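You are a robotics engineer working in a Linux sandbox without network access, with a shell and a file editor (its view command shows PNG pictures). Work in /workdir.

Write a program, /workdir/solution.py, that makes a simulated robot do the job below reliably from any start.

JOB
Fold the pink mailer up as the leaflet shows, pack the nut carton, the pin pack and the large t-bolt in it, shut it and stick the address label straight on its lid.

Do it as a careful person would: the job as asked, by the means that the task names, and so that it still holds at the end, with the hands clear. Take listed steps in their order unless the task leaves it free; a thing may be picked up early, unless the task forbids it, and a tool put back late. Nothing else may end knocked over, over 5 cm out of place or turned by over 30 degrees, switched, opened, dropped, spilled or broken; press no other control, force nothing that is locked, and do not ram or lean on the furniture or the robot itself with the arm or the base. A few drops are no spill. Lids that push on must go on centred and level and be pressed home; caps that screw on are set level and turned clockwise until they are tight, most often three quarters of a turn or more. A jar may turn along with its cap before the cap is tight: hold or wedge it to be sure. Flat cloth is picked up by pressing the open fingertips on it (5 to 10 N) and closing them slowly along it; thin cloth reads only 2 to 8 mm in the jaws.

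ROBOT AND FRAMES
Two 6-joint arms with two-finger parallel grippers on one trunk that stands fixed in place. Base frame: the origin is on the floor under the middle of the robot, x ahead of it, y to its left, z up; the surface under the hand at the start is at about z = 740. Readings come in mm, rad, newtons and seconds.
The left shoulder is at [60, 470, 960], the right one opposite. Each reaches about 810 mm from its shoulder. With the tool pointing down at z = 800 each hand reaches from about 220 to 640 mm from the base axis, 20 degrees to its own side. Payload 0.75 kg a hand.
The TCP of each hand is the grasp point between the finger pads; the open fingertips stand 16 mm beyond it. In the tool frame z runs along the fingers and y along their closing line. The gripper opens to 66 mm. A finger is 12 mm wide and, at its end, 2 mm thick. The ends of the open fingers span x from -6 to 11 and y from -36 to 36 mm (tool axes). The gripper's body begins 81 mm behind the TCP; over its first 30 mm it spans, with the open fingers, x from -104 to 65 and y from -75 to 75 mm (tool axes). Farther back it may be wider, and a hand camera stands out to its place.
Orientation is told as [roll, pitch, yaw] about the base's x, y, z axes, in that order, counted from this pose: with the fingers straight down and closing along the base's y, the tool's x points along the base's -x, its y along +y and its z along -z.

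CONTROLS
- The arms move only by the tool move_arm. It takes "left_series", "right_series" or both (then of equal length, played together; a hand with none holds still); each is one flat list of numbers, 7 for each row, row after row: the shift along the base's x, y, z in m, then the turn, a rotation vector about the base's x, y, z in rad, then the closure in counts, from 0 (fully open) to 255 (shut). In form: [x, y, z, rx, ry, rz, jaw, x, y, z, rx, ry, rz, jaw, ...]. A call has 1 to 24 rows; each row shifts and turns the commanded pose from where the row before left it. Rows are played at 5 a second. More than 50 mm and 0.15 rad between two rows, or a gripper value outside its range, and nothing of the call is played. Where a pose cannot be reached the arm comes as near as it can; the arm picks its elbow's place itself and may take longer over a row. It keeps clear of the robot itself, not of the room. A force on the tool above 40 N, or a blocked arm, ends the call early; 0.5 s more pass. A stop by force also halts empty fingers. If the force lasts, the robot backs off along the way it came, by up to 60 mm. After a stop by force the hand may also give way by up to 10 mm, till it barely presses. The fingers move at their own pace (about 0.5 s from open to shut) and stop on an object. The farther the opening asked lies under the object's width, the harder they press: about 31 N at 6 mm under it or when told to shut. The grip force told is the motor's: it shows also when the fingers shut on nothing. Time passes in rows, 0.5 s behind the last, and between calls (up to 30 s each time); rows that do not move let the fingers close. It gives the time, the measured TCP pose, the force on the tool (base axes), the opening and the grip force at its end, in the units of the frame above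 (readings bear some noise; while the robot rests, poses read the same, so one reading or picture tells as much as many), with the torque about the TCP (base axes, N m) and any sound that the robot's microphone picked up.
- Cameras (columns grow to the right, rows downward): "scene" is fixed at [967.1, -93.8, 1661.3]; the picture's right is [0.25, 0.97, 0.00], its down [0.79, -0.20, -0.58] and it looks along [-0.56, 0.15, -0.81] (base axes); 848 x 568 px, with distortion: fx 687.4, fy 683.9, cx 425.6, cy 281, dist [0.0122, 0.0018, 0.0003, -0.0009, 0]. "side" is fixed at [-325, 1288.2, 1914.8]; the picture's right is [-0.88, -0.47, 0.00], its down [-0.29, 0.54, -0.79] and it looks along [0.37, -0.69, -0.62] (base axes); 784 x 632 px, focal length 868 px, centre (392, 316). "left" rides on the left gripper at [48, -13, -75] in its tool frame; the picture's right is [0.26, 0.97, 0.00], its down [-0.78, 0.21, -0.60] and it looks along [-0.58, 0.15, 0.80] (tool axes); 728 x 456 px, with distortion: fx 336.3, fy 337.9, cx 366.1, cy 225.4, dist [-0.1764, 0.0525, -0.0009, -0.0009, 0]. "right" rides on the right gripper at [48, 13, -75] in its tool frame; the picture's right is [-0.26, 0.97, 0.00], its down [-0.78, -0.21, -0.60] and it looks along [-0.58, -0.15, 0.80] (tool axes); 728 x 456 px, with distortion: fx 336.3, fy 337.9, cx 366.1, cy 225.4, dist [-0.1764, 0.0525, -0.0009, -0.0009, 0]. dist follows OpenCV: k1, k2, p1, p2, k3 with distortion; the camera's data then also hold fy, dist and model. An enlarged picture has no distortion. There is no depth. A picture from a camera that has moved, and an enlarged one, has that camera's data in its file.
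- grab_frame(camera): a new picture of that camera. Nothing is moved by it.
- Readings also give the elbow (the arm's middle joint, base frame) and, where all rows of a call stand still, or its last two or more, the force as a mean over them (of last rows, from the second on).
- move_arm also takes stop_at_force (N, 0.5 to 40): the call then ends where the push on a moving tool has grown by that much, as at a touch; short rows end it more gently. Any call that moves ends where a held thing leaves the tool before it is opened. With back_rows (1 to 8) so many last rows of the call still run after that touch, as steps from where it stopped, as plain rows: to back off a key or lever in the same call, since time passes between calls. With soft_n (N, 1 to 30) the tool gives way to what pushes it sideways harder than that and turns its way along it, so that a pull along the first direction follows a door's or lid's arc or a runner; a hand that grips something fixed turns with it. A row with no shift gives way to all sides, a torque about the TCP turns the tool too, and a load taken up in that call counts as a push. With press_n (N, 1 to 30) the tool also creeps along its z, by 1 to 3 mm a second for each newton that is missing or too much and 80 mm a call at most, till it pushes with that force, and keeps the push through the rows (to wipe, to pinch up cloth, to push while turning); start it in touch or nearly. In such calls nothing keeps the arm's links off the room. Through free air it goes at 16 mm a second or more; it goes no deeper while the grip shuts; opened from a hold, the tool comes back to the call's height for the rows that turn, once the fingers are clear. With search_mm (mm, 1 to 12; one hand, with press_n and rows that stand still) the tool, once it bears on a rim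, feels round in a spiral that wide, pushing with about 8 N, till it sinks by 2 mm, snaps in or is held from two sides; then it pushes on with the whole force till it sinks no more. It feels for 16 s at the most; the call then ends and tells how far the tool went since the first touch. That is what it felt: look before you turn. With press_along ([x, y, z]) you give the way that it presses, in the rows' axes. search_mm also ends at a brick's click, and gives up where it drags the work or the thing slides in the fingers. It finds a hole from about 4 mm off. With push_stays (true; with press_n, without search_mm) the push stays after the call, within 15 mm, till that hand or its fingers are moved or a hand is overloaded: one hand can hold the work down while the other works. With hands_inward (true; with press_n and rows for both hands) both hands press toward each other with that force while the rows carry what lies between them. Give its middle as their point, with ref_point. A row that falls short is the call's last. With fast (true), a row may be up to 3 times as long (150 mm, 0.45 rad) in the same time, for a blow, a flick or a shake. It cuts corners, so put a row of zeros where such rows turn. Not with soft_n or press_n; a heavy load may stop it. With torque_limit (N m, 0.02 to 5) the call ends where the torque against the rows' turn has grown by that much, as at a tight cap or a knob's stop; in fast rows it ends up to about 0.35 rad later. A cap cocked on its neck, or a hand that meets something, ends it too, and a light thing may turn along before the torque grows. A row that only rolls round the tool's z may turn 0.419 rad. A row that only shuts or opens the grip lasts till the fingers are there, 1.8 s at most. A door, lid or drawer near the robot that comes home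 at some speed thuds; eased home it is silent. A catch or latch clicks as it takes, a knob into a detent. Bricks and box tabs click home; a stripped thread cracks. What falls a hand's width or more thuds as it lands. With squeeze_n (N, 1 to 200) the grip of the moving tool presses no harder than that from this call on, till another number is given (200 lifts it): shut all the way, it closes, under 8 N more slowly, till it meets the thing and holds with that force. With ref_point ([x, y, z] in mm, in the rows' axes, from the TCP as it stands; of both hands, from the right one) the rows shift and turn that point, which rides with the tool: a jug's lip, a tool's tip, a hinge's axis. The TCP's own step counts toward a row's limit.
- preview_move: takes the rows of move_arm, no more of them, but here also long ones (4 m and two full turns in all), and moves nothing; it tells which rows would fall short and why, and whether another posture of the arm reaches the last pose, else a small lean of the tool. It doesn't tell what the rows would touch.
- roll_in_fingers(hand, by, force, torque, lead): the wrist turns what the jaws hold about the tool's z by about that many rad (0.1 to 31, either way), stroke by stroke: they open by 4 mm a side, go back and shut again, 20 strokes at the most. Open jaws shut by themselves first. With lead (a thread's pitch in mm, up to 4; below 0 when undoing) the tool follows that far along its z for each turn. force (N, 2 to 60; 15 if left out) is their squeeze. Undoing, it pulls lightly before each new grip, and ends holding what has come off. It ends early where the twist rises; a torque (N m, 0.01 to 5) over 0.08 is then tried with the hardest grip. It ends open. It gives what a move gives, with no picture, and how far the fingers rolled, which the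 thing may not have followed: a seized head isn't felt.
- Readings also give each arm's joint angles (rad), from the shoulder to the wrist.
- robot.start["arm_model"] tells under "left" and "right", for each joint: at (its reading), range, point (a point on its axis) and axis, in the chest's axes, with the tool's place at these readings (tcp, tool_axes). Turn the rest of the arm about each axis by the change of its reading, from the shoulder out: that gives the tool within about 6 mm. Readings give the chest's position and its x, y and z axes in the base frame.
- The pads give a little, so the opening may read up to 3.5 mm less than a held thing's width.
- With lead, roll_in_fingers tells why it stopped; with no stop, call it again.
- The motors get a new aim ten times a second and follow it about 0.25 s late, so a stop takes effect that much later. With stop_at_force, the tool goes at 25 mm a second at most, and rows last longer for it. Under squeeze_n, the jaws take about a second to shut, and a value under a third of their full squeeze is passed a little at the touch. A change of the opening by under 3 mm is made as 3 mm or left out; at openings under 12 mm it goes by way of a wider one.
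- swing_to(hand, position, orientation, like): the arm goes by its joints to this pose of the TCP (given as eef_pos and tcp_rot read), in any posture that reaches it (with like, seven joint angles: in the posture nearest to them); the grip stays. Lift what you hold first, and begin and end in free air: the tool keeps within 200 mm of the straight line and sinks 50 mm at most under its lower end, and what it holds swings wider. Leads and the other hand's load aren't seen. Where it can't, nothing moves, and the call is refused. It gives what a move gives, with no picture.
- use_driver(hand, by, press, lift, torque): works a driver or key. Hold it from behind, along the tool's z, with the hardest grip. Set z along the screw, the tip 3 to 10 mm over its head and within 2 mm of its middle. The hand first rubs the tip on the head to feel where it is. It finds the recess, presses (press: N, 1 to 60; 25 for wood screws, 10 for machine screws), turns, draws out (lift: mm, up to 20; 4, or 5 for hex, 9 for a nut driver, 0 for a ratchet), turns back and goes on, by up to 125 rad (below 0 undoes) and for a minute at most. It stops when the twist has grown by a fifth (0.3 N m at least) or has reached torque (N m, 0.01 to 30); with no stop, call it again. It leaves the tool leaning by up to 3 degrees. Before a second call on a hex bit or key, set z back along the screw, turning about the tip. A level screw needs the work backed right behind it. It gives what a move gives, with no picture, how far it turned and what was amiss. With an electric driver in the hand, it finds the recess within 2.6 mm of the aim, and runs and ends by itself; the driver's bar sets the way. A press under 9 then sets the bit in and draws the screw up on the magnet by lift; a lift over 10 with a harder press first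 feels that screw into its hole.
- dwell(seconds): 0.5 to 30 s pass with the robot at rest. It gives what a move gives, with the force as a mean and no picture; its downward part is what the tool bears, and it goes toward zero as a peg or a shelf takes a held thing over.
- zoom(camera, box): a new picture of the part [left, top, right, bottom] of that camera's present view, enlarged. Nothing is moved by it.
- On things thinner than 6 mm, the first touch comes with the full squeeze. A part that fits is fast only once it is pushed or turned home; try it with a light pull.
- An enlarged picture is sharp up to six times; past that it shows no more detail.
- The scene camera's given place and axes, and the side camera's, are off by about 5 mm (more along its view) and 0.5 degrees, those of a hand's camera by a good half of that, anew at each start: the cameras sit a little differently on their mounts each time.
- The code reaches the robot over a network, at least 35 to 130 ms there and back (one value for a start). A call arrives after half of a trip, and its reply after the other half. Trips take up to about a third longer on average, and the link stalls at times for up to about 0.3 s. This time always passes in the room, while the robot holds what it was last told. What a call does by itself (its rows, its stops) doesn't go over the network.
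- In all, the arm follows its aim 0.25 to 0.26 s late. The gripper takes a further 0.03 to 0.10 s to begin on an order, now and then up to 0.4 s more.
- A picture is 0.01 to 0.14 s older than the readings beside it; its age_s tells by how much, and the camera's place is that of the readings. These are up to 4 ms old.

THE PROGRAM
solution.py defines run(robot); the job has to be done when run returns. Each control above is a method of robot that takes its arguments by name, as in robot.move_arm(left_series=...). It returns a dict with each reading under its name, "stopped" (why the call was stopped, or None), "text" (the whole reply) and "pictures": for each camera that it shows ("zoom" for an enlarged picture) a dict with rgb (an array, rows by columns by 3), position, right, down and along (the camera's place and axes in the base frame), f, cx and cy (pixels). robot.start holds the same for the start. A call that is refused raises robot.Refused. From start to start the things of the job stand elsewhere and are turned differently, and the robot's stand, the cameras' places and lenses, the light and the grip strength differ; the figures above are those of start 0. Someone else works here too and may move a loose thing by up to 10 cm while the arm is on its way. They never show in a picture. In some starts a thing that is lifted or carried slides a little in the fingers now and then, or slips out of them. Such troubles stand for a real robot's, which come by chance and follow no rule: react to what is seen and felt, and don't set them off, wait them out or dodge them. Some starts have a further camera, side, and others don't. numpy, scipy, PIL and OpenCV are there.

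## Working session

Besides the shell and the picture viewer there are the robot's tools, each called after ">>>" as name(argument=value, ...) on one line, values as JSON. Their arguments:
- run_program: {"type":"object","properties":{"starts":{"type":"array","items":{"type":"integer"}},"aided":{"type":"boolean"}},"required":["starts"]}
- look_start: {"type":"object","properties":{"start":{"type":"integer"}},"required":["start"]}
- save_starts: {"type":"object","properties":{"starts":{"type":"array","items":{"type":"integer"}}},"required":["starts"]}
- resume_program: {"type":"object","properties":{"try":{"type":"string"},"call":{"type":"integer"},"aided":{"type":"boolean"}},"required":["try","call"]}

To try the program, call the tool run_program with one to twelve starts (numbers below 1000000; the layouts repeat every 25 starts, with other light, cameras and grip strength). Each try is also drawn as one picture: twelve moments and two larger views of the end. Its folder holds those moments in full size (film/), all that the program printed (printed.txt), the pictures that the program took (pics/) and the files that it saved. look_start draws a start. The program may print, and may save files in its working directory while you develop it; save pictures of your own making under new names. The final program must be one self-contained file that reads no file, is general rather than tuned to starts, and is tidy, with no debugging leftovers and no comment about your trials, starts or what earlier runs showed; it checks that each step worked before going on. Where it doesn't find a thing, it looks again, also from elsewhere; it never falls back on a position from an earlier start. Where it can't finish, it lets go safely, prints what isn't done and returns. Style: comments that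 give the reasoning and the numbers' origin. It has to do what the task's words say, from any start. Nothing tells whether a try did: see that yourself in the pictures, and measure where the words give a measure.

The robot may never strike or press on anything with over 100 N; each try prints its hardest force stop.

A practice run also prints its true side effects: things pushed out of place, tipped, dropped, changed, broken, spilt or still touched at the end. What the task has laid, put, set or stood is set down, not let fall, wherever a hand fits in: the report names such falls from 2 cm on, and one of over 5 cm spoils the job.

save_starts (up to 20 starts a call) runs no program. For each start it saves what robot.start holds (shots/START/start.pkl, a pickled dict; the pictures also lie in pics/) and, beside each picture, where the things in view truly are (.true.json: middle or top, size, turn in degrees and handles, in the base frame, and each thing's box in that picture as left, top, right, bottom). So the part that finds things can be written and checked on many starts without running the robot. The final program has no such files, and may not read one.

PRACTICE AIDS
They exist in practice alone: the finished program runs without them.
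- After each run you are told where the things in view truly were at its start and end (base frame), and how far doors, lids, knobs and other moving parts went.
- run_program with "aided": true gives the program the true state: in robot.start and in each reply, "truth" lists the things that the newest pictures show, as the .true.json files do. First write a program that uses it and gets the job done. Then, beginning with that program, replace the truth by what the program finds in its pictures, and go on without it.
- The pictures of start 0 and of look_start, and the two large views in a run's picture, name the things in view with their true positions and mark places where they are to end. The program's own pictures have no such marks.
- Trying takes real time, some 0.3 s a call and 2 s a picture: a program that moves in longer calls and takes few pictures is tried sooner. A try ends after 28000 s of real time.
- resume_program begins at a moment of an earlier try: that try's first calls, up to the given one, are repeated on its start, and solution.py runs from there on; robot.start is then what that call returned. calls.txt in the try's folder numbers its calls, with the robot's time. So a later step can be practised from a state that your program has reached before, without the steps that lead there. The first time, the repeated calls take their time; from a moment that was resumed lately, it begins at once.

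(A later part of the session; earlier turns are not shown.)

>>> run_program(starts=[74,56,62,63,64,68,53,57], aided=false)

```text
start 74: the program ran to its end; ended at 1184 s after 621 calls; force stops 1, the hardest at 41 N; side effects: none; picture: runs/063_start74/film.png
truly, at the start (base frame, mm): pink mailer middle [325.0, -203.0, 741.0], turned -117.0 degrees; nut carton middle [419.0, 157.0, 760.0], turned 174.0 degrees; pink mailer inside top [328.0, -205.0, 742.0], turned -117.0 degrees; pin pack middle [489.0, 153.0, 761.0], turned 174.0 degrees; large t-bolt middle [350.0, 164.0, 760.0], turned 174.0 degrees; address label middle [399.0, -450.0, 815.0], turned -125.0 degrees; pink mailer right back ear middle [349.0, -335.0, 741.0], turned to 0.0 degrees (shut 90.0, open 0.0); pink mailer back wall middle [399.0, -240.0, 741.0], turned to -0.0 degrees (shut 90.0, open 0.0); pink mailer right outer wall middle [273.0, -306.0, 741.0], turned to -0.0 degrees (shut 90.0, open 0.0); pink mailer right wall top middle [259.0, -334.0, 741.0], turned to 0.0 degrees (shut 90.0, open 0.0); pink mailer right lid wing middle [428.0, -365.0, 741.0], turned to 0.0 degrees (shut 90.0, open 0.0); pink mailer lid middle [471.0, -276.0, 741.0], turned to -0.0 degrees (shut 90.0, open 0.0); pink mailer right inner wall middle [246.0, -361.0, 741.0], turned to 0.0 degrees (shut 90.0, open 0.0); pink mailer right front ear middle [205.0, -262.0, 741.0], turned to -0.0 degrees (shut 90.0, open 0.0); pink mailer front wall middle [251.0, -166.0, 741.0], turned to 0.0 degrees (shut 90.0, open 0.0); pink mailer left back ear middle [445.0, -143.0, 741.0], turned to 0.0 degrees (shut 90.0, open 0.0)
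truly, at the end (base frame, mm): pink mailer middle [364.0, -110.0, 768.0], turned -58.0 degrees; nut carton middle [419.0, 157.0, 760.0], turned 174.0 degrees; pink mailer inside top [367.0, -108.0, 767.0], turned -58.0 degrees; pin pack middle [489.0, 153.0, 761.0], turned 174.0 degrees; large t-bolt middle [350.0, 164.0, 760.0], turned 174.0 degrees; address label middle [399.0, -450.0, 815.0], turned -125.0 degrees; pink mailer right front ear middle [395.0, -187.0, 814.0], turned to 93.4 degrees (shut 90.0, open 0.0); pink mailer left inner wall middle [273.0, 41.0, 775.0], turned to 15.0 degrees (shut 90.0, open 0.0); sample board middle [419.0, 157.0, 749.0], turned 174.0 degrees; pink mailer right inner wall middle [462.0, -256.0, 777.0], turned to 17.9 degrees (shut 90.0, open 0.0); pink mailer left wall top middle [286.0, 14.0, 769.0], turned to 0.2 degrees (shut 90.0, open 0.0); pink mailer left front ear middle [307.0, -48.0, 814.0], turned to 92.1 degrees (shut 90.0, open 0.0); pink mailer right wall top middle [442.0, -234.0, 769.0], turned to 0.7 degrees (shut 90.0, open 0.0); pink mailer left back ear middle [379.0, -1.0, 767.0], turned to 89.8 degrees (shut 90.0, open 0.0); pink mailer front wall middle [332.0, -130.0, 823.0], turned to 77.5 degrees (shut 90.0, open 0.0); pink mailer left outer wall middle [302.0, -13.0, 768.0], turned to 0.5 degrees (shut 90.0, open 0.0)
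truly, parts that move: pink mailer right back ear turns from 90 (shut) to 0 (open) degrees: 0 at the start, -0.1 to 172 on the way, 93.8 at the end; pink mailer back wall turns from 90 (shut) to 0 (open) degrees: -0 at the start, -0.4 to 79 on the way, 35.8 at the end; pink mailer right outer wall turns from 90 (shut) to 0 (open) degrees: -0 at the start, -0.1 to 1.9 on the way, 0.3 at the end; pink mailer right wall top turns from 90 (shut) to 0 (open) degrees: 0 at the start, 0 to 5.5 on the way, 0.7 at the end; pink mailer right lid wing turns from 90 (shut) to 0 (open) degrees: 0 at the start, 0 to 0.7 on the way, 0.6 at the end; pink mailer lid turns from 90 (shut) to 0 (open) degrees: -0 at the start, -0.3 to 0.3 on the way, -0.3 at the end; pink mailer right inner wall turns from 90 (shut) to 0 (open) degrees: 0 at the start, 0 to 44.1 on the way, 17.9 at the end; pink mailer right front ear turns from 90 (shut) to 0 (open) degrees: -0 at the start, -30 to 172 on the way, 93.4 at the end
[407] fold the right back ear: a move was stopped: stopped in row 3 (left hand): the force on the tool passed its limit at 41 N (the readings are from after the stop); the commanded pose is now the measured one
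[621] Giving up: the mailer does not look as it should. Not done: form the box, pack the nut carton, pack the pin pack, pack the large t-bolt, fold the flap, fold the left wing, fold the right wing, lower the lid, shut the lid, stick the label on, press the label down
end: call 621 t 1173 cpu 107 retries [('lift the front', 2), ('lift the left back ear', 3), ('lift the right back ear', 2), ('fold the right back ear', 2)] last fold the right front ear

start 56: the program ran to its end; ended at 1903 s after 904 calls; force stops 0; side effects: none; picture: runs/063_start56/film.png
truly, at the start (base frame, mm): pink mailer middle [299.0, -116.0, 741.0], turned -93.0 degrees; nut carton middle [310.0, 271.0, 760.0], turned 4.0 degrees; pink mailer inside top [303.0, -117.0, 742.0], turned -93.0 degrees; pin pack middle [241.0, 262.0, 761.0], turned 4.0 degrees; large t-bolt middle [380.0, 276.0, 760.0], turned 4.0 degrees; address label middle [338.0, -461.0, 815.0], turned -51.0 degrees; pink mailer left inner wall middle [309.0, 60.0, 741.0], turned to 0.0 degrees (shut 90.0, open 0.0); sample board middle [310.0, 271.0, 749.0], turned 4.0 degrees; pink mailer back wall middle [381.0, -121.0, 741.0], turned to -0.0 degrees (shut 90.0, open 0.0); pink mailer left wall top middle [308.0, 30.0, 741.0], turned to 0.0 degrees (shut 90.0, open 0.0); pink mailer left back ear middle [386.0, -15.0, 741.0], turned to 0.0 degrees (shut 90.0, open 0.0); pink mailer right outer wall middle [292.0, -231.0, 741.0], turned to -0.0 degrees (shut 90.0, open 0.0); pink mailer right back ear middle [373.0, -228.0, 741.0], turned to 0.0 degrees (shut 90.0, open 0.0); pink mailer front wall middle [217.0, -111.0, 741.0], turned to 0.0 degrees (shut 90.0, open 0.0); pink mailer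 left outer wall middle [306.0, -2.0, 741.0], turned to -0.0 degrees (shut 90.0, open 0.0); pink mailer lid middle [462.0, -126.0, 741.0], turned to -0.0 degrees (shut 90.0, open 0.0)
truly, at the end (base frame, mm): pink mailer middle [338.0, 2.0, 741.0], turned -92.0 degrees; nut carton middle [351.0, -3.0, 750.0], turned -93.0 degrees; pink mailer inside top [342.0, 1.0, 742.0], turned -92.0 degrees; pin pack middle [350.0, -48.0, 751.0], turned -94.0 degrees; large t-bolt middle [345.0, 37.0, 750.0], turned -91.0 degrees; address label middle [335.0, -23.0, 799.0], turned -92.0 degrees; sample board middle [314.0, 273.0, 749.0], turned 3.0 degrees; pink mailer left wall top middle [341.0, 85.0, 799.0], turned to 88.6 degrees (shut 90.0, open 0.0); pink mailer right wall top middle [335.0, -82.0, 799.0], turned to 89.5 degrees (shut 90.0, open 0.0); pink mailer left front ear middle [311.0, 86.0, 769.0], turned to 89.5 degrees (shut 90.0, open 0.0); pink mailer left outer wall middle [341.0, 88.0, 770.0], turned to 89.6 degrees (shut 90.0, open 0.0); pink mailer right outer wall middle [335.0, -84.0, 770.0], turned to 89.6 degrees (shut 90.0, open 0.0); pink mailer left inner wall middle [341.0, 83.0, 771.0], turned to 91.7 degrees (shut 90.0, open 0.0); pink mailer right front ear middle [305.0, -81.0, 769.0], turned to 89.5 degrees (shut 90.0, open 0.0); pink mailer left lid wing middle [341.0, 76.0, 775.0], turned to 99.1 degrees (shut 90.0, open 0.0); pink mailer right inner wall middle [335.0, -80.0, 770.0], turned to 90.5 degrees (shut 90.0, open 0.0)
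truly, parts that move: pink mailer left inner wall turns from 90 (shut) to 0 (open) degrees: 0 at the start, 0 to 106.9 on the way, 91.7 at the end; pink mailer back wall turns from 90 (shut) to 0 (open) degrees: -0 at the start, -0 to 91.3 on the way, 90.8 at the end; pink mailer left wall top turns from 90 (shut) to 0 (open) degrees: 0 at the start, -2.8 to 100.6 on the way, 88.6 at the end; pink mailer left back ear turns from 90 (shut) to 0 (open) degrees: 0 at the start, -0.1 to 172 on the way, 89.5 at the end; pink mailer right outer wall turns from 90 (shut) to 0 (open) degrees: -0 at the start, -0.1 to 90.2 on the way, 89.6 at the end; pink mailer right back ear turns from 90 (shut) to 0 (open) degrees: 0 at the start, -0.1 to 172 on the way, 89.5 at the end; pink mailer front wall turns from 90 (shut) to 0 (open) degrees: 0 at the start, 0 to 147.7 on the way, 89.4 at the end; pink mailer left outer wall turns from 90 (shut) to 0 (open) degrees: -0 at the start, -0.1 to 90.3 on the way, 89.6 at the end
[747] stick the label on: a move was stopped: a row fell short
[771] stick the label on: a move was stopped: a row fell short
[797] stick the label on: a move was stopped: a row fell short
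[817] stick the label on: a move was stopped: a row fell short
[843] stick the label on: a move was stopped: a row fell short
end: call 904 t 1903 cpu 118 retries [('lift the left inner', 2), ('fold the left wing', 2), ('fold the right wing', 2), ('stick the label on', 6)] last press the label down

start 62: the program ran to its end; ended at 1533 s after 738 calls; force stops 0; side effects: none; picture: runs/063_start62/film.png
truly, at the start (base frame, mm): pink mailer middle [284.0, -31.0, 741.0], turned -103.0 degrees; nut carton middle [331.0, 397.0, 760.0], turned 88.0 degrees; pink mailer inside top [288.0, -32.0, 742.0], turned -103.0 degrees; pin pack middle [333.0, 327.0, 761.0], turned 88.0 degrees; large t-bolt middle [334.0, 467.0, 760.0], turned 88.0 degrees; address label middle [255.0, -354.0, 815.0], turned -63.0 degrees; pink mailer back wall middle [365.0, -50.0, 741.0], turned to -0.0 degrees (shut 90.0, open 0.0); pink mailer left back ear middle [387.0, 55.0, 741.0], turned to 0.0 degrees (shut 90.0, open 0.0); pink mailer left outer wall middle [310.0, 81.0, 741.0], turned to -0.0 degrees (shut 90.0, open 0.0); pink mailer lid middle [444.0, -68.0, 741.0], turned to -0.0 degrees (shut 90.0, open 0.0); pink mailer left wall top middle [317.0, 111.0, 741.0], turned to 0.0 degrees (shut 90.0, open 0.0); pink mailer left lid wing middle [468.0, 28.0, 741.0], turned to 0.0 degrees (shut 90.0, open 0.0); pink mailer front wall middle [204.0, -13.0, 741.0], turned to 0.0 degrees (shut 90.0, open 0.0); pink mailer right back ear middle [339.0, -153.0, 741.0], turned to 0.0 degrees (shut 90.0, open 0.0); pink mailer left inner wall middle [324.0, 141.0, 741.0], turned to 0.0 degrees (shut 90.0, open 0.0); pink mailer left front ear middle [230.0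, 91.0, 741.0], turned to -0.0 degrees (shut 90.0, open 0.0)
truly, at the end (base frame, mm): pink mailer middle [404.0, -7.0, 741.0], turned -101.0 degrees; nut carton middle [411.0, -9.0, 750.0], turned -101.0 degrees; pink mailer inside top [408.0, -8.0, 742.0], turned -101.0 degrees; pin pack middle [412.0, -54.0, 751.0], turned -104.0 degrees; large t-bolt middle [411.0, 39.0, 750.0], turned -97.0 degrees; address label middle [398.0, -25.0, 798.0], turned -100.0 degrees; label feeder middle [294.0, -335.0, 777.0], turned -63.0 degrees; pink mailer right wall top middle [388.0, -89.0, 799.0], turned to 90.9 degrees (shut 90.0, open 0.0); pink mailer left wall top middle [421.0, 75.0, 799.0], turned to 87.5 degrees (shut 90.0, open 0.0); pink mailer right outer wall middle [387.0, -91.0, 770.0], turned to 89.6 degrees (shut 90.0, open 0.0); pink mailer left front ear middle [391.0, 81.0, 769.0], turned to 89.5 degrees (shut 90.0, open 0.0); pink mailer right inner wall middle [388.0, -87.0, 770.0], turned to 89.3 degrees (shut 90.0, open 0.0); pink mailer right lid wing middle [389.0, -80.0, 775.0], turned to 98.6 degrees (shut 90.0, open 0.0); pink mailer right front ear middle [358.0, -83.0, 769.0], turned to 89.5 degrees (shut 90.0, open 0.0); pink mailer right back ear middle [417.0, -95.0, 768.0], turned to 89.5 degrees (shut 90.0, open 0.0); pink mailer left outer wall middle [421.0, 77.0, 770.0], turned to 89.6 degrees (shut 90.0, open 0.0)
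truly, parts that move: pink mailer back wall turns from 90 (shut) to 0 (open) degrees: -0 at the start, -0 to 91.3 on the way, 90.8 at the end; pink mailer left back ear turns from 90 (shut) to 0 (open) degrees: 0 at the start, -0.1 to 172 on the way, 89.5 at the end; pink mailer left outer wall turns from 90 (shut) to 0 (open) degrees: -0 at the start, -0.1 to 90.1 on the way, 89.6 at the end; pink mailer lid turns from 90 (shut) to 0 (open) degrees: -0 at the start, -2.3 to 91.5 on the way, 91.5 at the end; pink mailer left wall top turns from 90 (shut) to 0 (open) degrees: 0 at the start, 0 to 100.5 on the way, 87.5 at the end; pink mailer left lid wing turns from 90 (shut) to 0 (open) degrees: 0 at the start, 0 to 172 on the way, 99.3 at the end; pink mailer front wall turns from 90 (shut) to 0 (open) degrees: 0 at the start, 0 to 148.9 on the way, 89.4 at the end; pink mailer right back ear turns from 90 (shut) to 0 (open) degrees: 0 at the start, -0.1 to 172 on the way, 89.5 at the end
end: call 738 t 1532 cpu 88 retries [('fold the left wing', 2)] last press the label down

start 63: the program ran to its end; ended at 1788 s after 846 calls; force stops 1, the hardest at 42 N; side effects: none; picture: runs/063_start63/film.png
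truly, at the start (base frame, mm): pink mailer middle [262.0, -201.0, 741.0], turned -101.0 degrees; nut carton middle [395.0, 197.0, 760.0], turned 138.0 degrees; pink mailer inside top [266.0, -202.0, 742.0], turned -101.0 degrees; pin pack middle [450.0, 153.0, 761.0], turned 138.0 degrees; large t-bolt middle [343.0, 243.0, 760.0], turned 138.0 degrees; address label middle [323.0, -430.0, 815.0], turned -122.0 degrees; pink mailer lid middle [422.0, -233.0, 741.0], turned to -0.0 degrees (shut 90.0, open 0.0); pink mailer right lid wing middle [404.0, -331.0, 741.0], turned to 0.0 degrees (shut 90.0, open 0.0); pink mailer back wall middle [343.0, -217.0, 741.0], turned to -0.0 degrees (shut 90.0, open 0.0); pink mailer right back ear middle [320.0, -321.0, 741.0], turned to 0.0 degrees (shut 90.0, open 0.0); label feeder middle [360.0, -453.0, 777.0], turned -122.0 degrees; pink mailer tuck flap middle [499.0, -248.0, 741.0], turned to -0.0 degrees (shut 90.0, open 0.0); pink mailer left inner wall middle [297.0, -27.0, 741.0], turned to 0.0 degrees (shut 90.0, open 0.0); pink mailer left wall top middle [290.0, -57.0, 741.0], turned to 0.0 degrees (shut 90.0, open 0.0); pink mailer left lid wing middle [443.0, -136.0, 741.0], turned to 0.0 degrees (shut 90.0, open 0.0); pink mailer right outer wall middle [239.0, -314.0, 741.0], turned to -0.0 degrees (shut 90.0, open 0.0)
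truly, at the end (base frame, mm): pink mailer middle [378.0, -14.0, 741.0], turned -96.0 degrees; pink mailer inside top [382.0, -14.0, 742.0], turned -96.0 degrees; pin pack middle [388.0, -57.0, 751.0], turned -95.0 degrees; large t-bolt middle [388.0, 29.0, 750.0], turned 83.0 degrees; address label middle [375.0, -37.0, 798.0], turned -94.0 degrees; pink mailer right wall top middle [369.0, -97.0, 799.0], turned to 89.2 degrees (shut 90.0, open 0.0); sample board middle [390.0, 201.0, 749.0], turned 137.0 degrees; pink mailer left wall top middle [387.0, 70.0, 799.0], turned to 90.0 degrees (shut 90.0, open 0.0); pink mailer right outer wall middle [369.0, -99.0, 770.0], turned to 89.6 degrees (shut 90.0, open 0.0); pink mailer left front ear middle [357.0, 73.0, 769.0], turned to 89.5 degrees (shut 90.0, open 0.0); pink mailer left outer wall middle [387.0, 72.0, 770.0], turned to 89.6 degrees (shut 90.0, open 0.0); pink mailer right inner wall middle [370.0, -95.0, 770.0], turned to 91.0 degrees (shut 90.0, open 0.0); pink mailer right lid wing middle [370.0, -88.0, 775.0], turned to 98.1 degrees (shut 90.0, open 0.0); pink mailer right front ear middle [339.0, -94.0, 769.0], turned to 89.5 degrees (shut 90.0, open 0.0); pink mailer left inner wall middle [387.0, 67.0, 770.0], turned to 90.3 degrees (shut 90.0, open 0.0); pink mailer left lid wing middle [386.0, 60.0, 775.0], turned to 97.9 degrees (shut 90.0, open 0.0)
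truly, parts that move: pink mailer lid turns from 90 (shut) to 0 (open) degrees: -0 at the start, -1.8 to 91.5 on the way, 91.5 at the end; pink mailer right lid wing turns from 90 (shut) to 0 (open) degrees: 0 at the start, 0 to 172 on the way, 98.1 at the end; pink mailer back wall turns from 90 (shut) to 0 (open) degrees: -0 at the start, -0.1 to 91.3 on the way, 90.8 at the end; pink mailer right back ear turns from 90 (shut) to 0 (open) degrees: 0 at the start, -0.1 to 172 on the way, 89.5 at the end; pink mailer tuck flap turns from 90 (shut) to 0 (open) degrees: -0 at the start, -0 to 116.7 on the way, 88 at the end; pink mailer left inner wall turns from 90 (shut) to 0 (open) degrees: 0 at the start, 0 to 107.8 on the way, 90.3 at the end; pink mailer left wall top turns from 90 (shut) to 0 (open) degrees: 0 at the start, -3.6 to 99.8 on the way, 90 at the end; pink mailer left lid wing turns from 90 (shut) to 0 (open) degrees: 0 at the start, 0 to 172 on the way, 97.9 at the end
[436] fold the right front ear: a move was stopped: stopped in row 2 (right hand): the force on the tool passed its limit at 42 N (the readings are from after the stop); the commanded pose is now the measured one
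end: call 846 t 1788 cpu 187 retries [('fold the right front ear', 2)] last press the label down

start 64: the program ran to its end; ended at 2107 s after 1004 calls; force stops 0; side effects: none; picture: runs/063_start64/film.png
truly, at the start (base frame, mm): pink mailer middle [426.0, -172.0, 741.0], turned -96.0 degrees; nut carton middle [490.0, 168.0, 760.0], turned -94.0 degrees; pink mailer inside top [430.0, -172.0, 742.0], turned -96.0 degrees; pin pack middle [491.0, 238.0, 761.0], turned -94.0 degrees; large t-bolt middle [485.0, 98.0, 760.0], turned -94.0 degrees; address label middle [495.0, -450.0, 815.0], turned -112.0 degrees; sample board middle [490.0, 168.0, 749.0], turned -94.0 degrees; pink mailer left inner wall middle [444.0, 4.0, 741.0], turned to 0.0 degrees (shut 90.0, open 0.0); pink mailer front wall middle [344.0, -163.0, 741.0], turned to 0.0 degrees (shut 90.0, open 0.0); pink mailer left wall top middle [441.0, -26.0, 741.0], turned to 0.0 degrees (shut 90.0, open 0.0); pink mailer right front ear middle [335.0, -270.0, 741.0], turned to -0.0 degrees (shut 90.0, open 0.0); pink mailer right outer wall middle [414.0, -286.0, 741.0], turned to -0.0 degrees (shut 90.0, open 0.0); pink mailer left front ear middle [357.0, -57.0, 741.0], turned to -0.0 degrees (shut 90.0, open 0.0); pink mailer back wall middle [508.0, -180.0, 741.0], turned to -0.0 degrees (shut 90.0, open 0.0); pink mailer right wall top middle [411.0, -317.0, 741.0], turned to 0.0 degrees (shut 90.0, open 0.0); pink mailer left outer wall middle [438.0, -57.0, 741.0], turned to -0.0 degrees (shut 90.0, open 0.0)
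truly, at the end (base frame, mm): pink mailer middle [376.0, 4.0, 741.0], turned -99.0 degrees; nut carton middle [385.0, -2.0, 750.0], turned -100.0 degrees; pink mailer inside top [379.0, 4.0, 742.0], turned -99.0 degrees; pin pack middle [370.0, -40.0, 751.0], turned -91.0 degrees; large t-bolt middle [381.0, 40.0, 750.0], turned -90.0 degrees; address label middle [379.0, -20.0, 798.0], turned -100.0 degrees; pink mailer left wall top middle [389.0, 87.0, 799.0], turned to 93.8 degrees (shut 90.0, open 0.0); pink mailer left front ear middle [359.0, 92.0, 769.0], turned to 89.5 degrees (shut 90.0, open 0.0); pink mailer left outer wall middle [390.0, 89.0, 770.0], turned to 89.6 degrees (shut 90.0, open 0.0); pink mailer left lid wing middle [388.0, 78.0, 775.0], turned to 97.5 degrees (shut 90.0, open 0.0); pink mailer right wall top middle [362.0, -78.0, 799.0], turned to 89.1 degrees (shut 90.0, open 0.0); pink mailer left inner wall middle [389.0, 85.0, 770.0], turned to 86.5 degrees (shut 90.0, open 0.0); pink mailer left back ear middle [418.0, 82.0, 768.0], turned to 89.5 degrees (shut 90.0, open 0.0); pink mailer right outer wall middle [361.0, -80.0, 770.0], turned to 89.6 degrees (shut 90.0, open 0.0); pink mailer right back ear middle [391.0, -83.0, 768.0], turned to 89.5 degrees (shut 90.0, open 0.0); pink mailer right inner wall middle [362.0, -76.0, 770.0], turned to 90.9 degrees (shut 90.0, open 0.0)
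truly, parts that move: pink mailer left inner wall turns from 90 (shut) to 0 (open) degrees: 0 at the start, -0.1 to 108.4 on the way, 86.5 at the end; pink mailer front wall turns from 90 (shut) to 0 (open) degrees: 0 at the start, 0 to 147.7 on the way, 89.4 at the end; pink mailer left wall top turns from 90 (shut) to 0 (open) degrees: 0 at the start, -3.2 to 103.2 on the way, 93.8 at the end; pink mailer right front ear turns from 90 (shut) to 0 (open) degrees: -0 at the start, -23.6 to 172 on the way, 89.5 at the end; pink mailer right outer wall turns from 90 (shut) to 0 (open) degrees: -0 at the start, -0.1 to 90.4 on the way, 89.6 at the end; pink mailer left front ear turns from 90 (shut) to 0 (open) degrees: -0 at the start, -23.6 to 172 on the way, 89.5 at the end; pink mailer back wall turns from 90 (shut) to 0 (open) degrees: -0 at the start, -0 to 91.3 on the way, 90.8 at the end; pink mailer right wall top turns from 90 (shut) to 0 (open) degrees: 0 at the start, -2.8 to 103.6 on the way, 89.1 at the end
end: call 1004 t 2107 cpu 192 retries [('lift the left back ear', 3), ('fold the left back ear', 5), ('fold the right wing', 3)] last press the label down

start 68: the program ran to its end; ended at 2317 s after 1163 calls; force stops 0; side effects: none; picture: runs/063_start68/film.png
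truly, at the start (base frame, mm): pink mailer middle [300.0, -208.0, 741.0], turned -98.0 degrees; nut carton middle [313.0, 134.0, 760.0], turned -168.0 degrees; pink mailer inside top [304.0, -209.0, 742.0], turned -98.0 degrees; pin pack middle [381.0, 153.0, 761.0], turned -168.0 degrees; large t-bolt middle [245.0, 119.0, 760.0], turned -168.0 degrees; address label middle [334.0, -487.0, 815.0], turned -111.0 degrees; pink mailer right back ear middle [364.0, -326.0, 741.0], turned to 0.0 degrees (shut 90.0, open 0.0); pink mailer right outer wall middle [283.0, -322.0, 741.0], turned to -0.0 degrees (shut 90.0, open 0.0); pink mailer right wall top middle [279.0, -353.0, 741.0], turned to 0.0 degrees (shut 90.0, open 0.0); pink mailer right inner wall middle [274.0, -383.0, 741.0], turned to 0.0 degrees (shut 90.0, open 0.0); pink mailer back wall middle [382.0, -220.0, 741.0], turned to -0.0 degrees (shut 90.0, open 0.0); pink mailer right lid wing middle [449.0, -331.0, 741.0], turned to 0.0 degrees (shut 90.0, open 0.0); pink mailer right front ear middle [204.0, -302.0, 741.0], turned to -0.0 degrees (shut 90.0, open 0.0); label feeder middle [374.0, -502.0, 777.0], turned -111.0 degrees; pink mailer lid middle [462.0, -232.0, 741.0], turned to -0.0 degrees (shut 90.0, open 0.0); pink mailer front wall middle [219.0, -196.0, 741.0], turned to 0.0 degrees (shut 90.0, open 0.0)
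truly, at the end (base frame, mm): pink mailer middle [318.0, -22.0, 741.0], turned -95.0 degrees; nut carton middle [321.0, -30.0, 750.0], turned 87.0 degrees; pink mailer inside top [322.0, -23.0, 742.0], turned -95.0 degrees; pin pack middle [327.0, -70.0, 751.0], turned 87.0 degrees; large t-bolt middle [326.0, 27.0, 750.0], turned 83.0 degrees; address label middle [317.0, -49.0, 798.0], turned -94.0 degrees; pink mailer right wall top middle [311.0, -106.0, 799.0], turned to 88.2 degrees (shut 90.0, open 0.0); pink mailer left wall top middle [325.0, 61.0, 799.0], turned to 91.4 degrees (shut 90.0, open 0.0); sample board middle [312.0, 138.0, 749.0], turned -169.0 degrees; pink mailer left front ear middle [295.0, 63.0, 769.0], turned to 89.5 degrees (shut 90.0, open 0.0); pink mailer right outer wall middle [311.0, -108.0, 770.0], turned to 89.5 degrees (shut 90.0, open 0.0); pink mailer left outer wall middle [325.0, 63.0, 770.0], turned to 89.6 degrees (shut 90.0, open 0.0); pink mailer right lid wing middle [312.0, -97.0, 775.0], turned to 95.7 degrees (shut 90.0, open 0.0); pink mailer right inner wall middle [311.0, -103.0, 771.0], turned to 91.1 degrees (shut 90.0, open 0.0); pink mailer left inner wall middle [325.0, 59.0, 770.0], turned to 88.8 degrees (shut 90.0, open 0.0); pink mailer right front ear middle [281.0, -103.0, 769.0], turned to 89.5 degrees (shut 90.0, open 0.0)
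truly, parts that move: pink mailer right back ear turns from 90 (shut) to 0 (open) degrees: 0 at the start, -0.1 to 172 on the way, 89.5 at the end; pink mailer right outer wall turns from 90 (shut) to 0 (open) degrees: -0 at the start, -0.1 to 90.5 on the way, 89.5 at the end; pink mailer right wall top turns from 90 (shut) to 0 (open) degrees: 0 at the start, 0 to 102.9 on the way, 88.2 at the end; pink mailer right inner wall turns from 90 (shut) to 0 (open) degrees: 0 at the start, 0 to 107.8 on the way, 91.1 at the end; pink mailer back wall turns from 90 (shut) to 0 (open) degrees: -0 at the start, -0.3 to 91.3 on the way, 90.8 at the end; pink mailer right lid wing turns from 90 (shut) to 0 (open) degrees: 0 at the start, 0 to 172 on the way, 95.7 at the end; pink mailer right front ear turns from 90 (shut) to 0 (open) degrees: -0 at the start, -29.6 to 172 on the way, 89.5 at the end; pink mailer lid turns from 90 (shut) to 0 (open) degrees: -0 at the start, -1.6 to 91.5 on the way, 91.5 at the end
end: call 1163 t 2316 cpu 139 retries [('lift the front', 2), ('lift the left back ear', 6), ('lift the right back ear', 2), ('fold the left wing', 3), ('fold the right wing', 3)] last press the label down

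start 53: the program ran to its end; ended at 1564 s after 763 calls; force stops 1, the hardest at 40 N; side effects: none; picture: runs/063_start53/film.png
truly, at the start (base frame, mm): pink mailer middle [322.0, -52.0, 741.0], turned -107.0 degrees; nut carton middle [311.0, 297.0, 760.0], turned 117.0 degrees; pink mailer inside top [326.0, -53.0, 742.0], turned -107.0 degrees; pin pack middle [346.0, 237.0, 761.0], turned 117.0 degrees; large t-bolt middle [279.0, 359.0, 760.0], turned 117.0 degrees; address label middle [319.0, -446.0, 815.0], turned -72.0 degrees; pink mailer right outer wall middle [289.0, -162.0, 741.0], turned to -0.0 degrees (shut 90.0, open 0.0); pink mailer right back ear middle [368.0, -178.0, 741.0], turned to 0.0 degrees (shut 90.0, open 0.0); sample board middle [311.0, 297.0, 749.0], turned 117.0 degrees; pink mailer back wall middle [401.0, -76.0, 741.0], turned to -0.0 degrees (shut 90.0, open 0.0); pink mailer right wall top middle [280.0, -192.0, 741.0], turned to 0.0 degrees (shut 90.0, open 0.0); pink mailer right front ear middle [214.0, -131.0, 741.0], turned to -0.0 degrees (shut 90.0, open 0.0); pink mailer right inner wall middle [271.0, -221.0, 741.0], turned to 0.0 degrees (shut 90.0, open 0.0); pink mailer front wall middle [244.0, -28.0, 741.0], turned to 0.0 degrees (shut 90.0, open 0.0); pink mailer right lid wing middle [451.0, -195.0, 741.0], turned to 0.0 degrees (shut 90.0, open 0.0); pink mailer lid middle [479.0, -100.0, 741.0], turned to 0.0 degrees (shut 90.0, open 0.0)
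truly, at the end (base frame, mm): pink mailer middle [343.0, 0.0, 741.0], turned -93.0 degrees; nut carton middle [345.0, 6.0, 750.0], turned -93.0 degrees; pink mailer inside top [347.0, 0.0, 742.0], turned -93.0 degrees; pin pack middle [355.0, -43.0, 751.0], turned -96.0 degrees; large t-bolt middle [351.0, 43.0, 750.0], turned -94.0 degrees; address label middle [339.0, -24.0, 798.0], turned -94.0 degrees; pink mailer left wall top middle [348.0, 84.0, 799.0], turned to 89.6 degrees (shut 90.0, open 0.0); sample board middle [310.0, 298.0, 749.0], turned 117.0 degrees; pink mailer right wall top middle [338.0, -83.0, 799.0], turned to 89.1 degrees (shut 90.0, open 0.0); pink mailer left front ear middle [318.0, 86.0, 769.0], turned to 89.5 degrees (shut 90.0, open 0.0); pink mailer left outer wall middle [348.0, 86.0, 770.0], turned to 89.6 degrees (shut 90.0, open 0.0); pink mailer right outer wall middle [338.0, -86.0, 770.0], turned to 89.6 degrees (shut 90.0, open 0.0); pink mailer left inner wall middle [348.0, 81.0, 770.0], turned to 90.7 degrees (shut 90.0, open 0.0); pink mailer left lid wing middle [347.0, 75.0, 775.0], turned to 98.3 degrees (shut 90.0, open 0.0); pink mailer right front ear middle [308.0, -81.0, 769.0], turned to 89.5 degrees (shut 90.0, open 0.0); pink mailer right inner wall middle [338.0, -81.0, 770.0], turned to 91.1 degrees (shut 90.0, open 0.0)
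truly, parts that move: pink mailer right outer wall turns from 90 (shut) to 0 (open) degrees: -0 at the start, -0.1 to 90.5 on the way, 89.6 at the end; pink mailer right back ear turns from 90 (shut) to 0 (open) degrees: 0 at the start, -0.1 to 172 on the way, 89.5 at the end; pink mailer back wall turns from 90 (shut) to 0 (open) degrees: -0 at the start, -0.6 to 91.3 on the way, 90.8 at the end; pink mailer right wall top turns from 90 (shut) to 0 (open) degrees: 0 at the start, -0.1 to 103 on the way, 89.1 at the end; pink mailer right front ear turns from 90 (shut) to 0 (open) degrees: -0 at the start, -34.9 to 172 on the way, 89.5 at the end; pink mailer right inner wall turns from 90 (shut) to 0 (open) degrees: 0 at the start, 0 to 106.1 on the way, 91.1 at the end; pink mailer front wall turns from 90 (shut) to 0 (open) degrees: 0 at the start, 0 to 151.8 on the way, 89.4 at the end; pink mailer right lid wing turns from 90 (shut) to 0 (open) degrees: 0 at the start, 0 to 172 on the way, 98.2 at the end
[365] fold the left front ear: a move was stopped: stopped in row 13 (left hand): the force on the tool passed its limit at 40 N (the readings are from after the stop); the commanded pose is now the measured one
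end: call 763 t 1564 cpu 90 retries [('lift the front', 2), ('fold the left back ear', 2), ('fold the left front ear', 2), ('fold the left wing', 2)] last press the label down

start 57: the program ran to its end; ended at 1500 s after 729 calls; force stops 0; side effects: none; picture: runs/063_start57/film.png
truly, at the start (base frame, mm): pink mailer middle [298.0, -80.0, 741.0], turned -76.0 degrees; nut carton middle [430.0, 344.0, 760.0], turned 76.0 degrees; pink mailer inside top [302.0, -79.0, 742.0], turned -76.0 degrees; pin pack middle [417.0, 275.0, 761.0], turned 76.0 degrees; large t-bolt middle [447.0, 412.0, 760.0], turned 76.0 degrees; address label middle [389.0, -389.0, 815.0], turned -95.0 degrees; pink mailer back wall middle [378.0, -60.0, 741.0], turned to -0.0 degrees (shut 90.0, open 0.0); pink mailer right back ear middle [402.0, -165.0, 741.0], turned to 0.0 degrees (shut 90.0, open 0.0); pink mailer right outer wall middle [325.0, -192.0, 741.0], turned to -0.0 degrees (shut 90.0, open 0.0); pink mailer front wall middle [218.0, -99.0, 741.0], turned to 0.0 degrees (shut 90.0, open 0.0); pink mailer right wall top middle [333.0, -222.0, 741.0], turned to 0.0 degrees (shut 90.0, open 0.0); pink mailer lid middle [457.0, -41.0, 741.0], turned to 0.0 degrees (shut 90.0, open 0.0); pink mailer left back ear middle [351.0, 43.0, 741.0], turned to 0.0 degrees (shut 90.0, open 0.0); pink mailer right front ear middle [245.0, -203.0, 741.0], turned to -0.0 degrees (shut 90.0, open 0.0); pink mailer left outer wall middle [271.0, 32.0, 741.0], turned to -0.0 degrees (shut 90.0, open 0.0); pink mailer right lid wing middle [482.0, -137.0, 741.0], turned to 0.0 degrees (shut 90.0, open 0.0)
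truly, at the end (base frame, mm): pink mailer middle [367.0, -7.0, 741.0], turned -98.0 degrees; nut carton middle [376.0, -8.0, 750.0], turned -98.0 degrees; pink mailer inside top [371.0, -8.0, 742.0], turned -98.0 degrees; pin pack middle [373.0, -49.0, 751.0], turned -99.0 degrees; large t-bolt middle [376.0, 36.0, 750.0], turned -96.0 degrees; address label middle [369.0, -32.0, 798.0], turned -98.0 degrees; pink mailer right wall top middle [355.0, -90.0, 799.0], turned to 89.3 degrees (shut 90.0, open 0.0); pink mailer left wall top middle [379.0, 76.0, 799.0], turned to 89.6 degrees (shut 90.0, open 0.0); pink mailer left front ear middle [349.0, 80.0, 769.0], turned to 89.5 degrees (shut 90.0, open 0.0); pink mailer right outer wall middle [355.0, -92.0, 770.0], turned to 89.6 degrees (shut 90.0, open 0.0); pink mailer left outer wall middle [379.0, 78.0, 770.0], turned to 89.6 degrees (shut 90.0, open 0.0); pink mailer right inner wall middle [355.0, -88.0, 770.0], turned to 90.9 degrees (shut 90.0, open 0.0); pink mailer right back ear middle [384.0, -94.0, 768.0], turned to 89.5 degrees (shut 90.0, open 0.0); label feeder middle [432.0, -393.0, 777.0], turned -95.0 degrees; pink mailer left inner wall middle [379.0, 73.0, 770.0], turned to 90.7 degrees (shut 90.0, open 0.0); pink mailer right lid wing middle [356.0, -81.0, 775.0], turned to 99.0 degrees (shut 90.0, open 0.0)
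truly, parts that move: pink mailer back wall turns from 90 (shut) to 0 (open) degrees: -0 at the start, -0.1 to 91.3 on the way, 90.8 at the end; pink mailer right back ear turns from 90 (shut) to 0 (open) degrees: 0 at the start, -0.1 to 172 on the way, 89.5 at the end; pink mailer right outer wall turns from 90 (shut) to 0 (open) degrees: -0 at the start, -0.1 to 90.3 on the way, 89.6 at the end; pink mailer front wall turns from 90 (shut) to 0 (open) degrees: 0 at the start, 0 to 149.7 on the way, 89.4 at the end; pink mailer right wall top turns from 90 (shut) to 0 (open) degrees: 0 at the start, 0 to 100.4 on the way, 89.3 at the end; pink mailer lid turns from 90 (shut) to 0 (open) degrees: 0 at the start, -2.9 to 91.5 on the way, 91.5 at the end; pink mailer left back ear turns from 90 (shut) to 0 (open) degrees: 0 at the start, -0.1 to 172 on the way, 89.5 at the end; pink mailer right front ear turns from 90 (shut) to 0 (open) degrees: -0 at the start, -27.7 to 172 on the way, 89.5 at the end
end: call 729 t 1500 cpu 82 retries [('lift the left back ear', 2)] last press the label down
```

```bash
cd /workdir; grep -v "share" runs/063_start74/log.txt | cut -c1-190
```

```text
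calibrated [2. 4. 2. 3. 2. 4. 1. 3. 4. 3. 2. 3. 2. 3.] [ 325.7 -200.7  740. ] -25.9
  38 located board [417.3 162.6 740. ] 264 None
  47 located label [ 403.1 -445.3  740. ] 325 None
   table [ 135. -720.] [757.5 410. ]
  54   87s seen (326.5 -199.8 -25.9)  sh [0.96, 0.96]
  PLACE [ 320. -110.] -24 edge 135.0 cpu 18
     plan mailer l ([-25.0, 120.0, 0.55, -0.45, 4.71], 1.0) ([165.0, -55.0, 0.15, 0.0, 3.14], 0.5)
  74  135s seen (323.6 -119.9 -23.3)  sh [0.96, 0.98]
     plan mailer l ([5.0, 115.0, 0.35, 0.0, 4.71], 0.1) ([5.0, -115.0, 0.15, 0.9, 3.93], 0.2)
  93  165s seen (320.7 -112.5 -22.8)  sh [0.97, 0.98]
  93 == lift the left inner 1
     plan left inner l ([0.0, 0.5, -1.0], 4.6)
       felt 1.2
       felt 1.4
 116  206s seen (323.0 -107.7 -22.9) li=12 sh [0.98, 0.98]
 116 == lift the right inner 1
     plan right inner r ([0.0, 0.1, -1.0], 0.1)
       felt 0.4
       felt 0.4
 138  243s seen (324.3 -105.8 -23.3) ri=18 sh [0.97, 0.98]
 138 == lift the front 1
     plan front r ([-40.0, -0.0, 1.0], 0.0)
       felt 0.2
       felt -0.4
 157  275s seen (322.5 -105.6 -22.8) front=1 sh [0.97, 0.98]
 157 == lift the front 2
     plan front r ([-40.0, -0.1, 1.0], 0.1)
       felt -0.1
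       felt 0.2
 175  307s seen (321.8 -105.5 -22.5) front=6 sh [0.98, 0.98]
 175 == fold the front 1
     plan front l ([-55.0, -0.6, 1.0], 1.6) ([22.0, -50.0, 0.15, 0.0, 3.93], 0.2)
 195  357s seen (322.7 -105.5 -23.0) front=89 lfe=-13 rfe=-12 sh [0.97, 0.98]
 195 == lift the left back ear 1
     plan left back ear r ([0.0, 0.3, -1.0], 2.4)
       felt 1.4
       felt 0.4
 217  394s seen (324.0 -114.8 -20.2) lbe=-2 sh [0.97, 0.98]
 217 == lift the left back ear 2
     plan left back ear r ([0.0, 0.3, -1.0], 1.8)
       felt 0.6
       felt 0.1
 239  430s seen (324.8 -128.0 -16.2) lbe=2 sh [0.97, 0.98]
 239 == lift the left back ear 3
     plan left back ear r ([0.0, 0.2, 1.0], 1.3)
       felt -0.2
       felt 0.1
 261  466s seen (324.1 -141.1 -13.4) lbe=12 sh [0.96, 0.98]
  PLACE [280. -70.] 8 edge 135.0 cpu 53
     plan mailer l ([5.0, 115.0, 0.35, -0.9, 3.93], 0.6) ([5.0, -115.0, 0.15, 0.9, 3.93], 0.2)
 280  520s seen (285.6 -107.2 4.7)  sh [0.98, 0.96]
     plan mailer l ([5.0, 115.0, 0.15, 0.0, 5.5], 0.0) ([5.0, -115.0, 0.15, 0.9, 3.93], 0.2)
 299  550s seen (284.9 -101.9 6.4)  sh [0.98, 0.97]
     plan mailer l ([5.0, 115.0, 0.15, 0.0, 5.5], 0.0) ([5.0, -115.0, 0.15, 0.9, 3.93], 0.2)
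 318  581s seen (282.6 -105.3 6.6)  sh [0.98, 0.97]
     plan mailer l ([5.0, 115.0, 0.15, 0.0, 5.5], 0.0) ([5.0, -115.0, 0.15, -0.9, 5.5], 0.2)
 337  613s seen (281.4 -70.2 8.5)  sh [0.97, 0.97]
 337 == fold the left back ear 1
     plan left back ear l ([0.0, 0.2, 1.0], 1.0) ([30.0, -50.0, 0.75, 0.45, 3.93], 1.2)
 356  651s seen (282.1 -69.9 8.5) lbe=96 sh [0.98, 0.97]
 356 == lift the right back ear 1
     plan right back ear r ([0.0, -0.0, -1.0], 0.0)
       felt 0.7
       felt 0.2
 376  685s seen (283.4 -68.3 7.4) rbe=1 sh [0.97, 0.97]
 376 == lift the right back ear 2
     plan right back ear r ([0.0, -0.0, -1.0], 0.0)
       felt 0.7
       felt 0.6
 395  717s seen (284.6 -62.5 6.3) rbe=13 sh [0.97, 0.98]
 395 == fold the right back ear 1
     plan right back ear r ([0.0, 0.4, -1.0], 1.2) ([30.0, 50.0, 0.35, 0.0, 0.0], 1.1)
   ! call 404 stopped in row 3 (left hand): the force on the tool passed its limit at 41 N (the readings are from after the stop); the commanded
   trouble in sweep 1822 ('l dP [-0.3 -0.1 -0.3] F [-1.  3. 23.] op 0.0', array([308.5,  -7.4, 742.6])) ('r dP [0.7 0.4 0.7] F [ 6.  3. -2.] op 65.9', array([ 366.2, -154.3,  752.8]))
>> fold the right back ear: a move was stopped: stopped in row 3 (left hand): the force on the tool passed its limit at 41 N (the readings are from after the stop); the commanded pose is now
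 416  757s seen (284.1 -60.7 6.3) rbe=11 sh [0.98, 0.97]
 416 == fold the right back ear 2
     plan right back ear r ([0.0, 0.4, -1.0], 1.3) ([30.0, 50.0, 0.35, 0.0, 0.0], 1.1)
 436  801s seen (283.4 -60.5 6.4) rbe=99 sh [0.97, 0.97]
 436 == raise the back 1
     plan back l ([-8, 44, 1], 2.2) ([-10.0, -110.0, 0.15, 0.0, 3.14], 0.4)
 454  842s seen (283.9 -59.1 6.1) back=22 sh [0.97]
     plan back l ([2, 44, 1], 2.5)
 467  873s seen (282.9 -59.8 6.6) back=29 sh [0.97]
     plan back l ([-8, 34, 1], 2.3)
 480  902s seen (283.7 -59.6 6.6) back=33 sh [0.97]
     plan back l ([-8, 34, 1], 2.1)
 493  931s seen (284.1 -59.5 6.5) back=37 sh [0.97]
     plan back l ([-8, 34, 1], 1.9)
 506  961s seen (284.3 -60.2 6.4) back=39 sh [0.97]
 513  972s seen (284.6 -59.9 6.4) back=37 sh [0.97, 0.98]
  PLACE [ 370. -100.] 28 edge 135.0 cpu 90
     plan mailer l ([5.0, 115.0, 0.15, 0.0, 4.71], 0.0) ([5.0, -115.0, 0.15, 0.45, 3.93], 0.1)
 532 1018s seen (327.6 -94.1 24.8)  sh [0.98, 0.97]
     plan mailer l ([5.0, 115.0, 0.15, 0.0, 4.71], 0.0) ([5.0, -115.0, 0.15, 0.0, 4.71], 0.0)
 551 1049s seen (330.5 -97.2 26.7)  sh [0.98, 0.97]
     plan mailer l ([5.0, 115.0, 0.15, 0.0, 4.71], 0.0) ([5.0, -115.0, 0.15, 0.0, 4.71], 0.0)
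 570 1080s seen (370.9 -99.2 28.2)  sh [0.97, 0.97]
 570 == fold the left front ear 1
     plan left front ear l ([0.2, 1.0], 1.0) ([-101.0, -44.0, -0.8, 1.0], 1.2)
 592 1126s seen (371.9 -99.3 27.6) lfe=96 front=79 sh [0.97, 0.96]
 592 == fold the right front ear 1
     plan right front ear r ([0.4, -1.0], 1.1) ([-101.0, 44.0, 0.5, -1.0], 1.1)
>> Giving up: the mailer does not look as it should. Not done: form the box, pack the nut carton, pack the pin pack, pack the large t-bolt, fold the flap, fold the left wing, fold the right 
```

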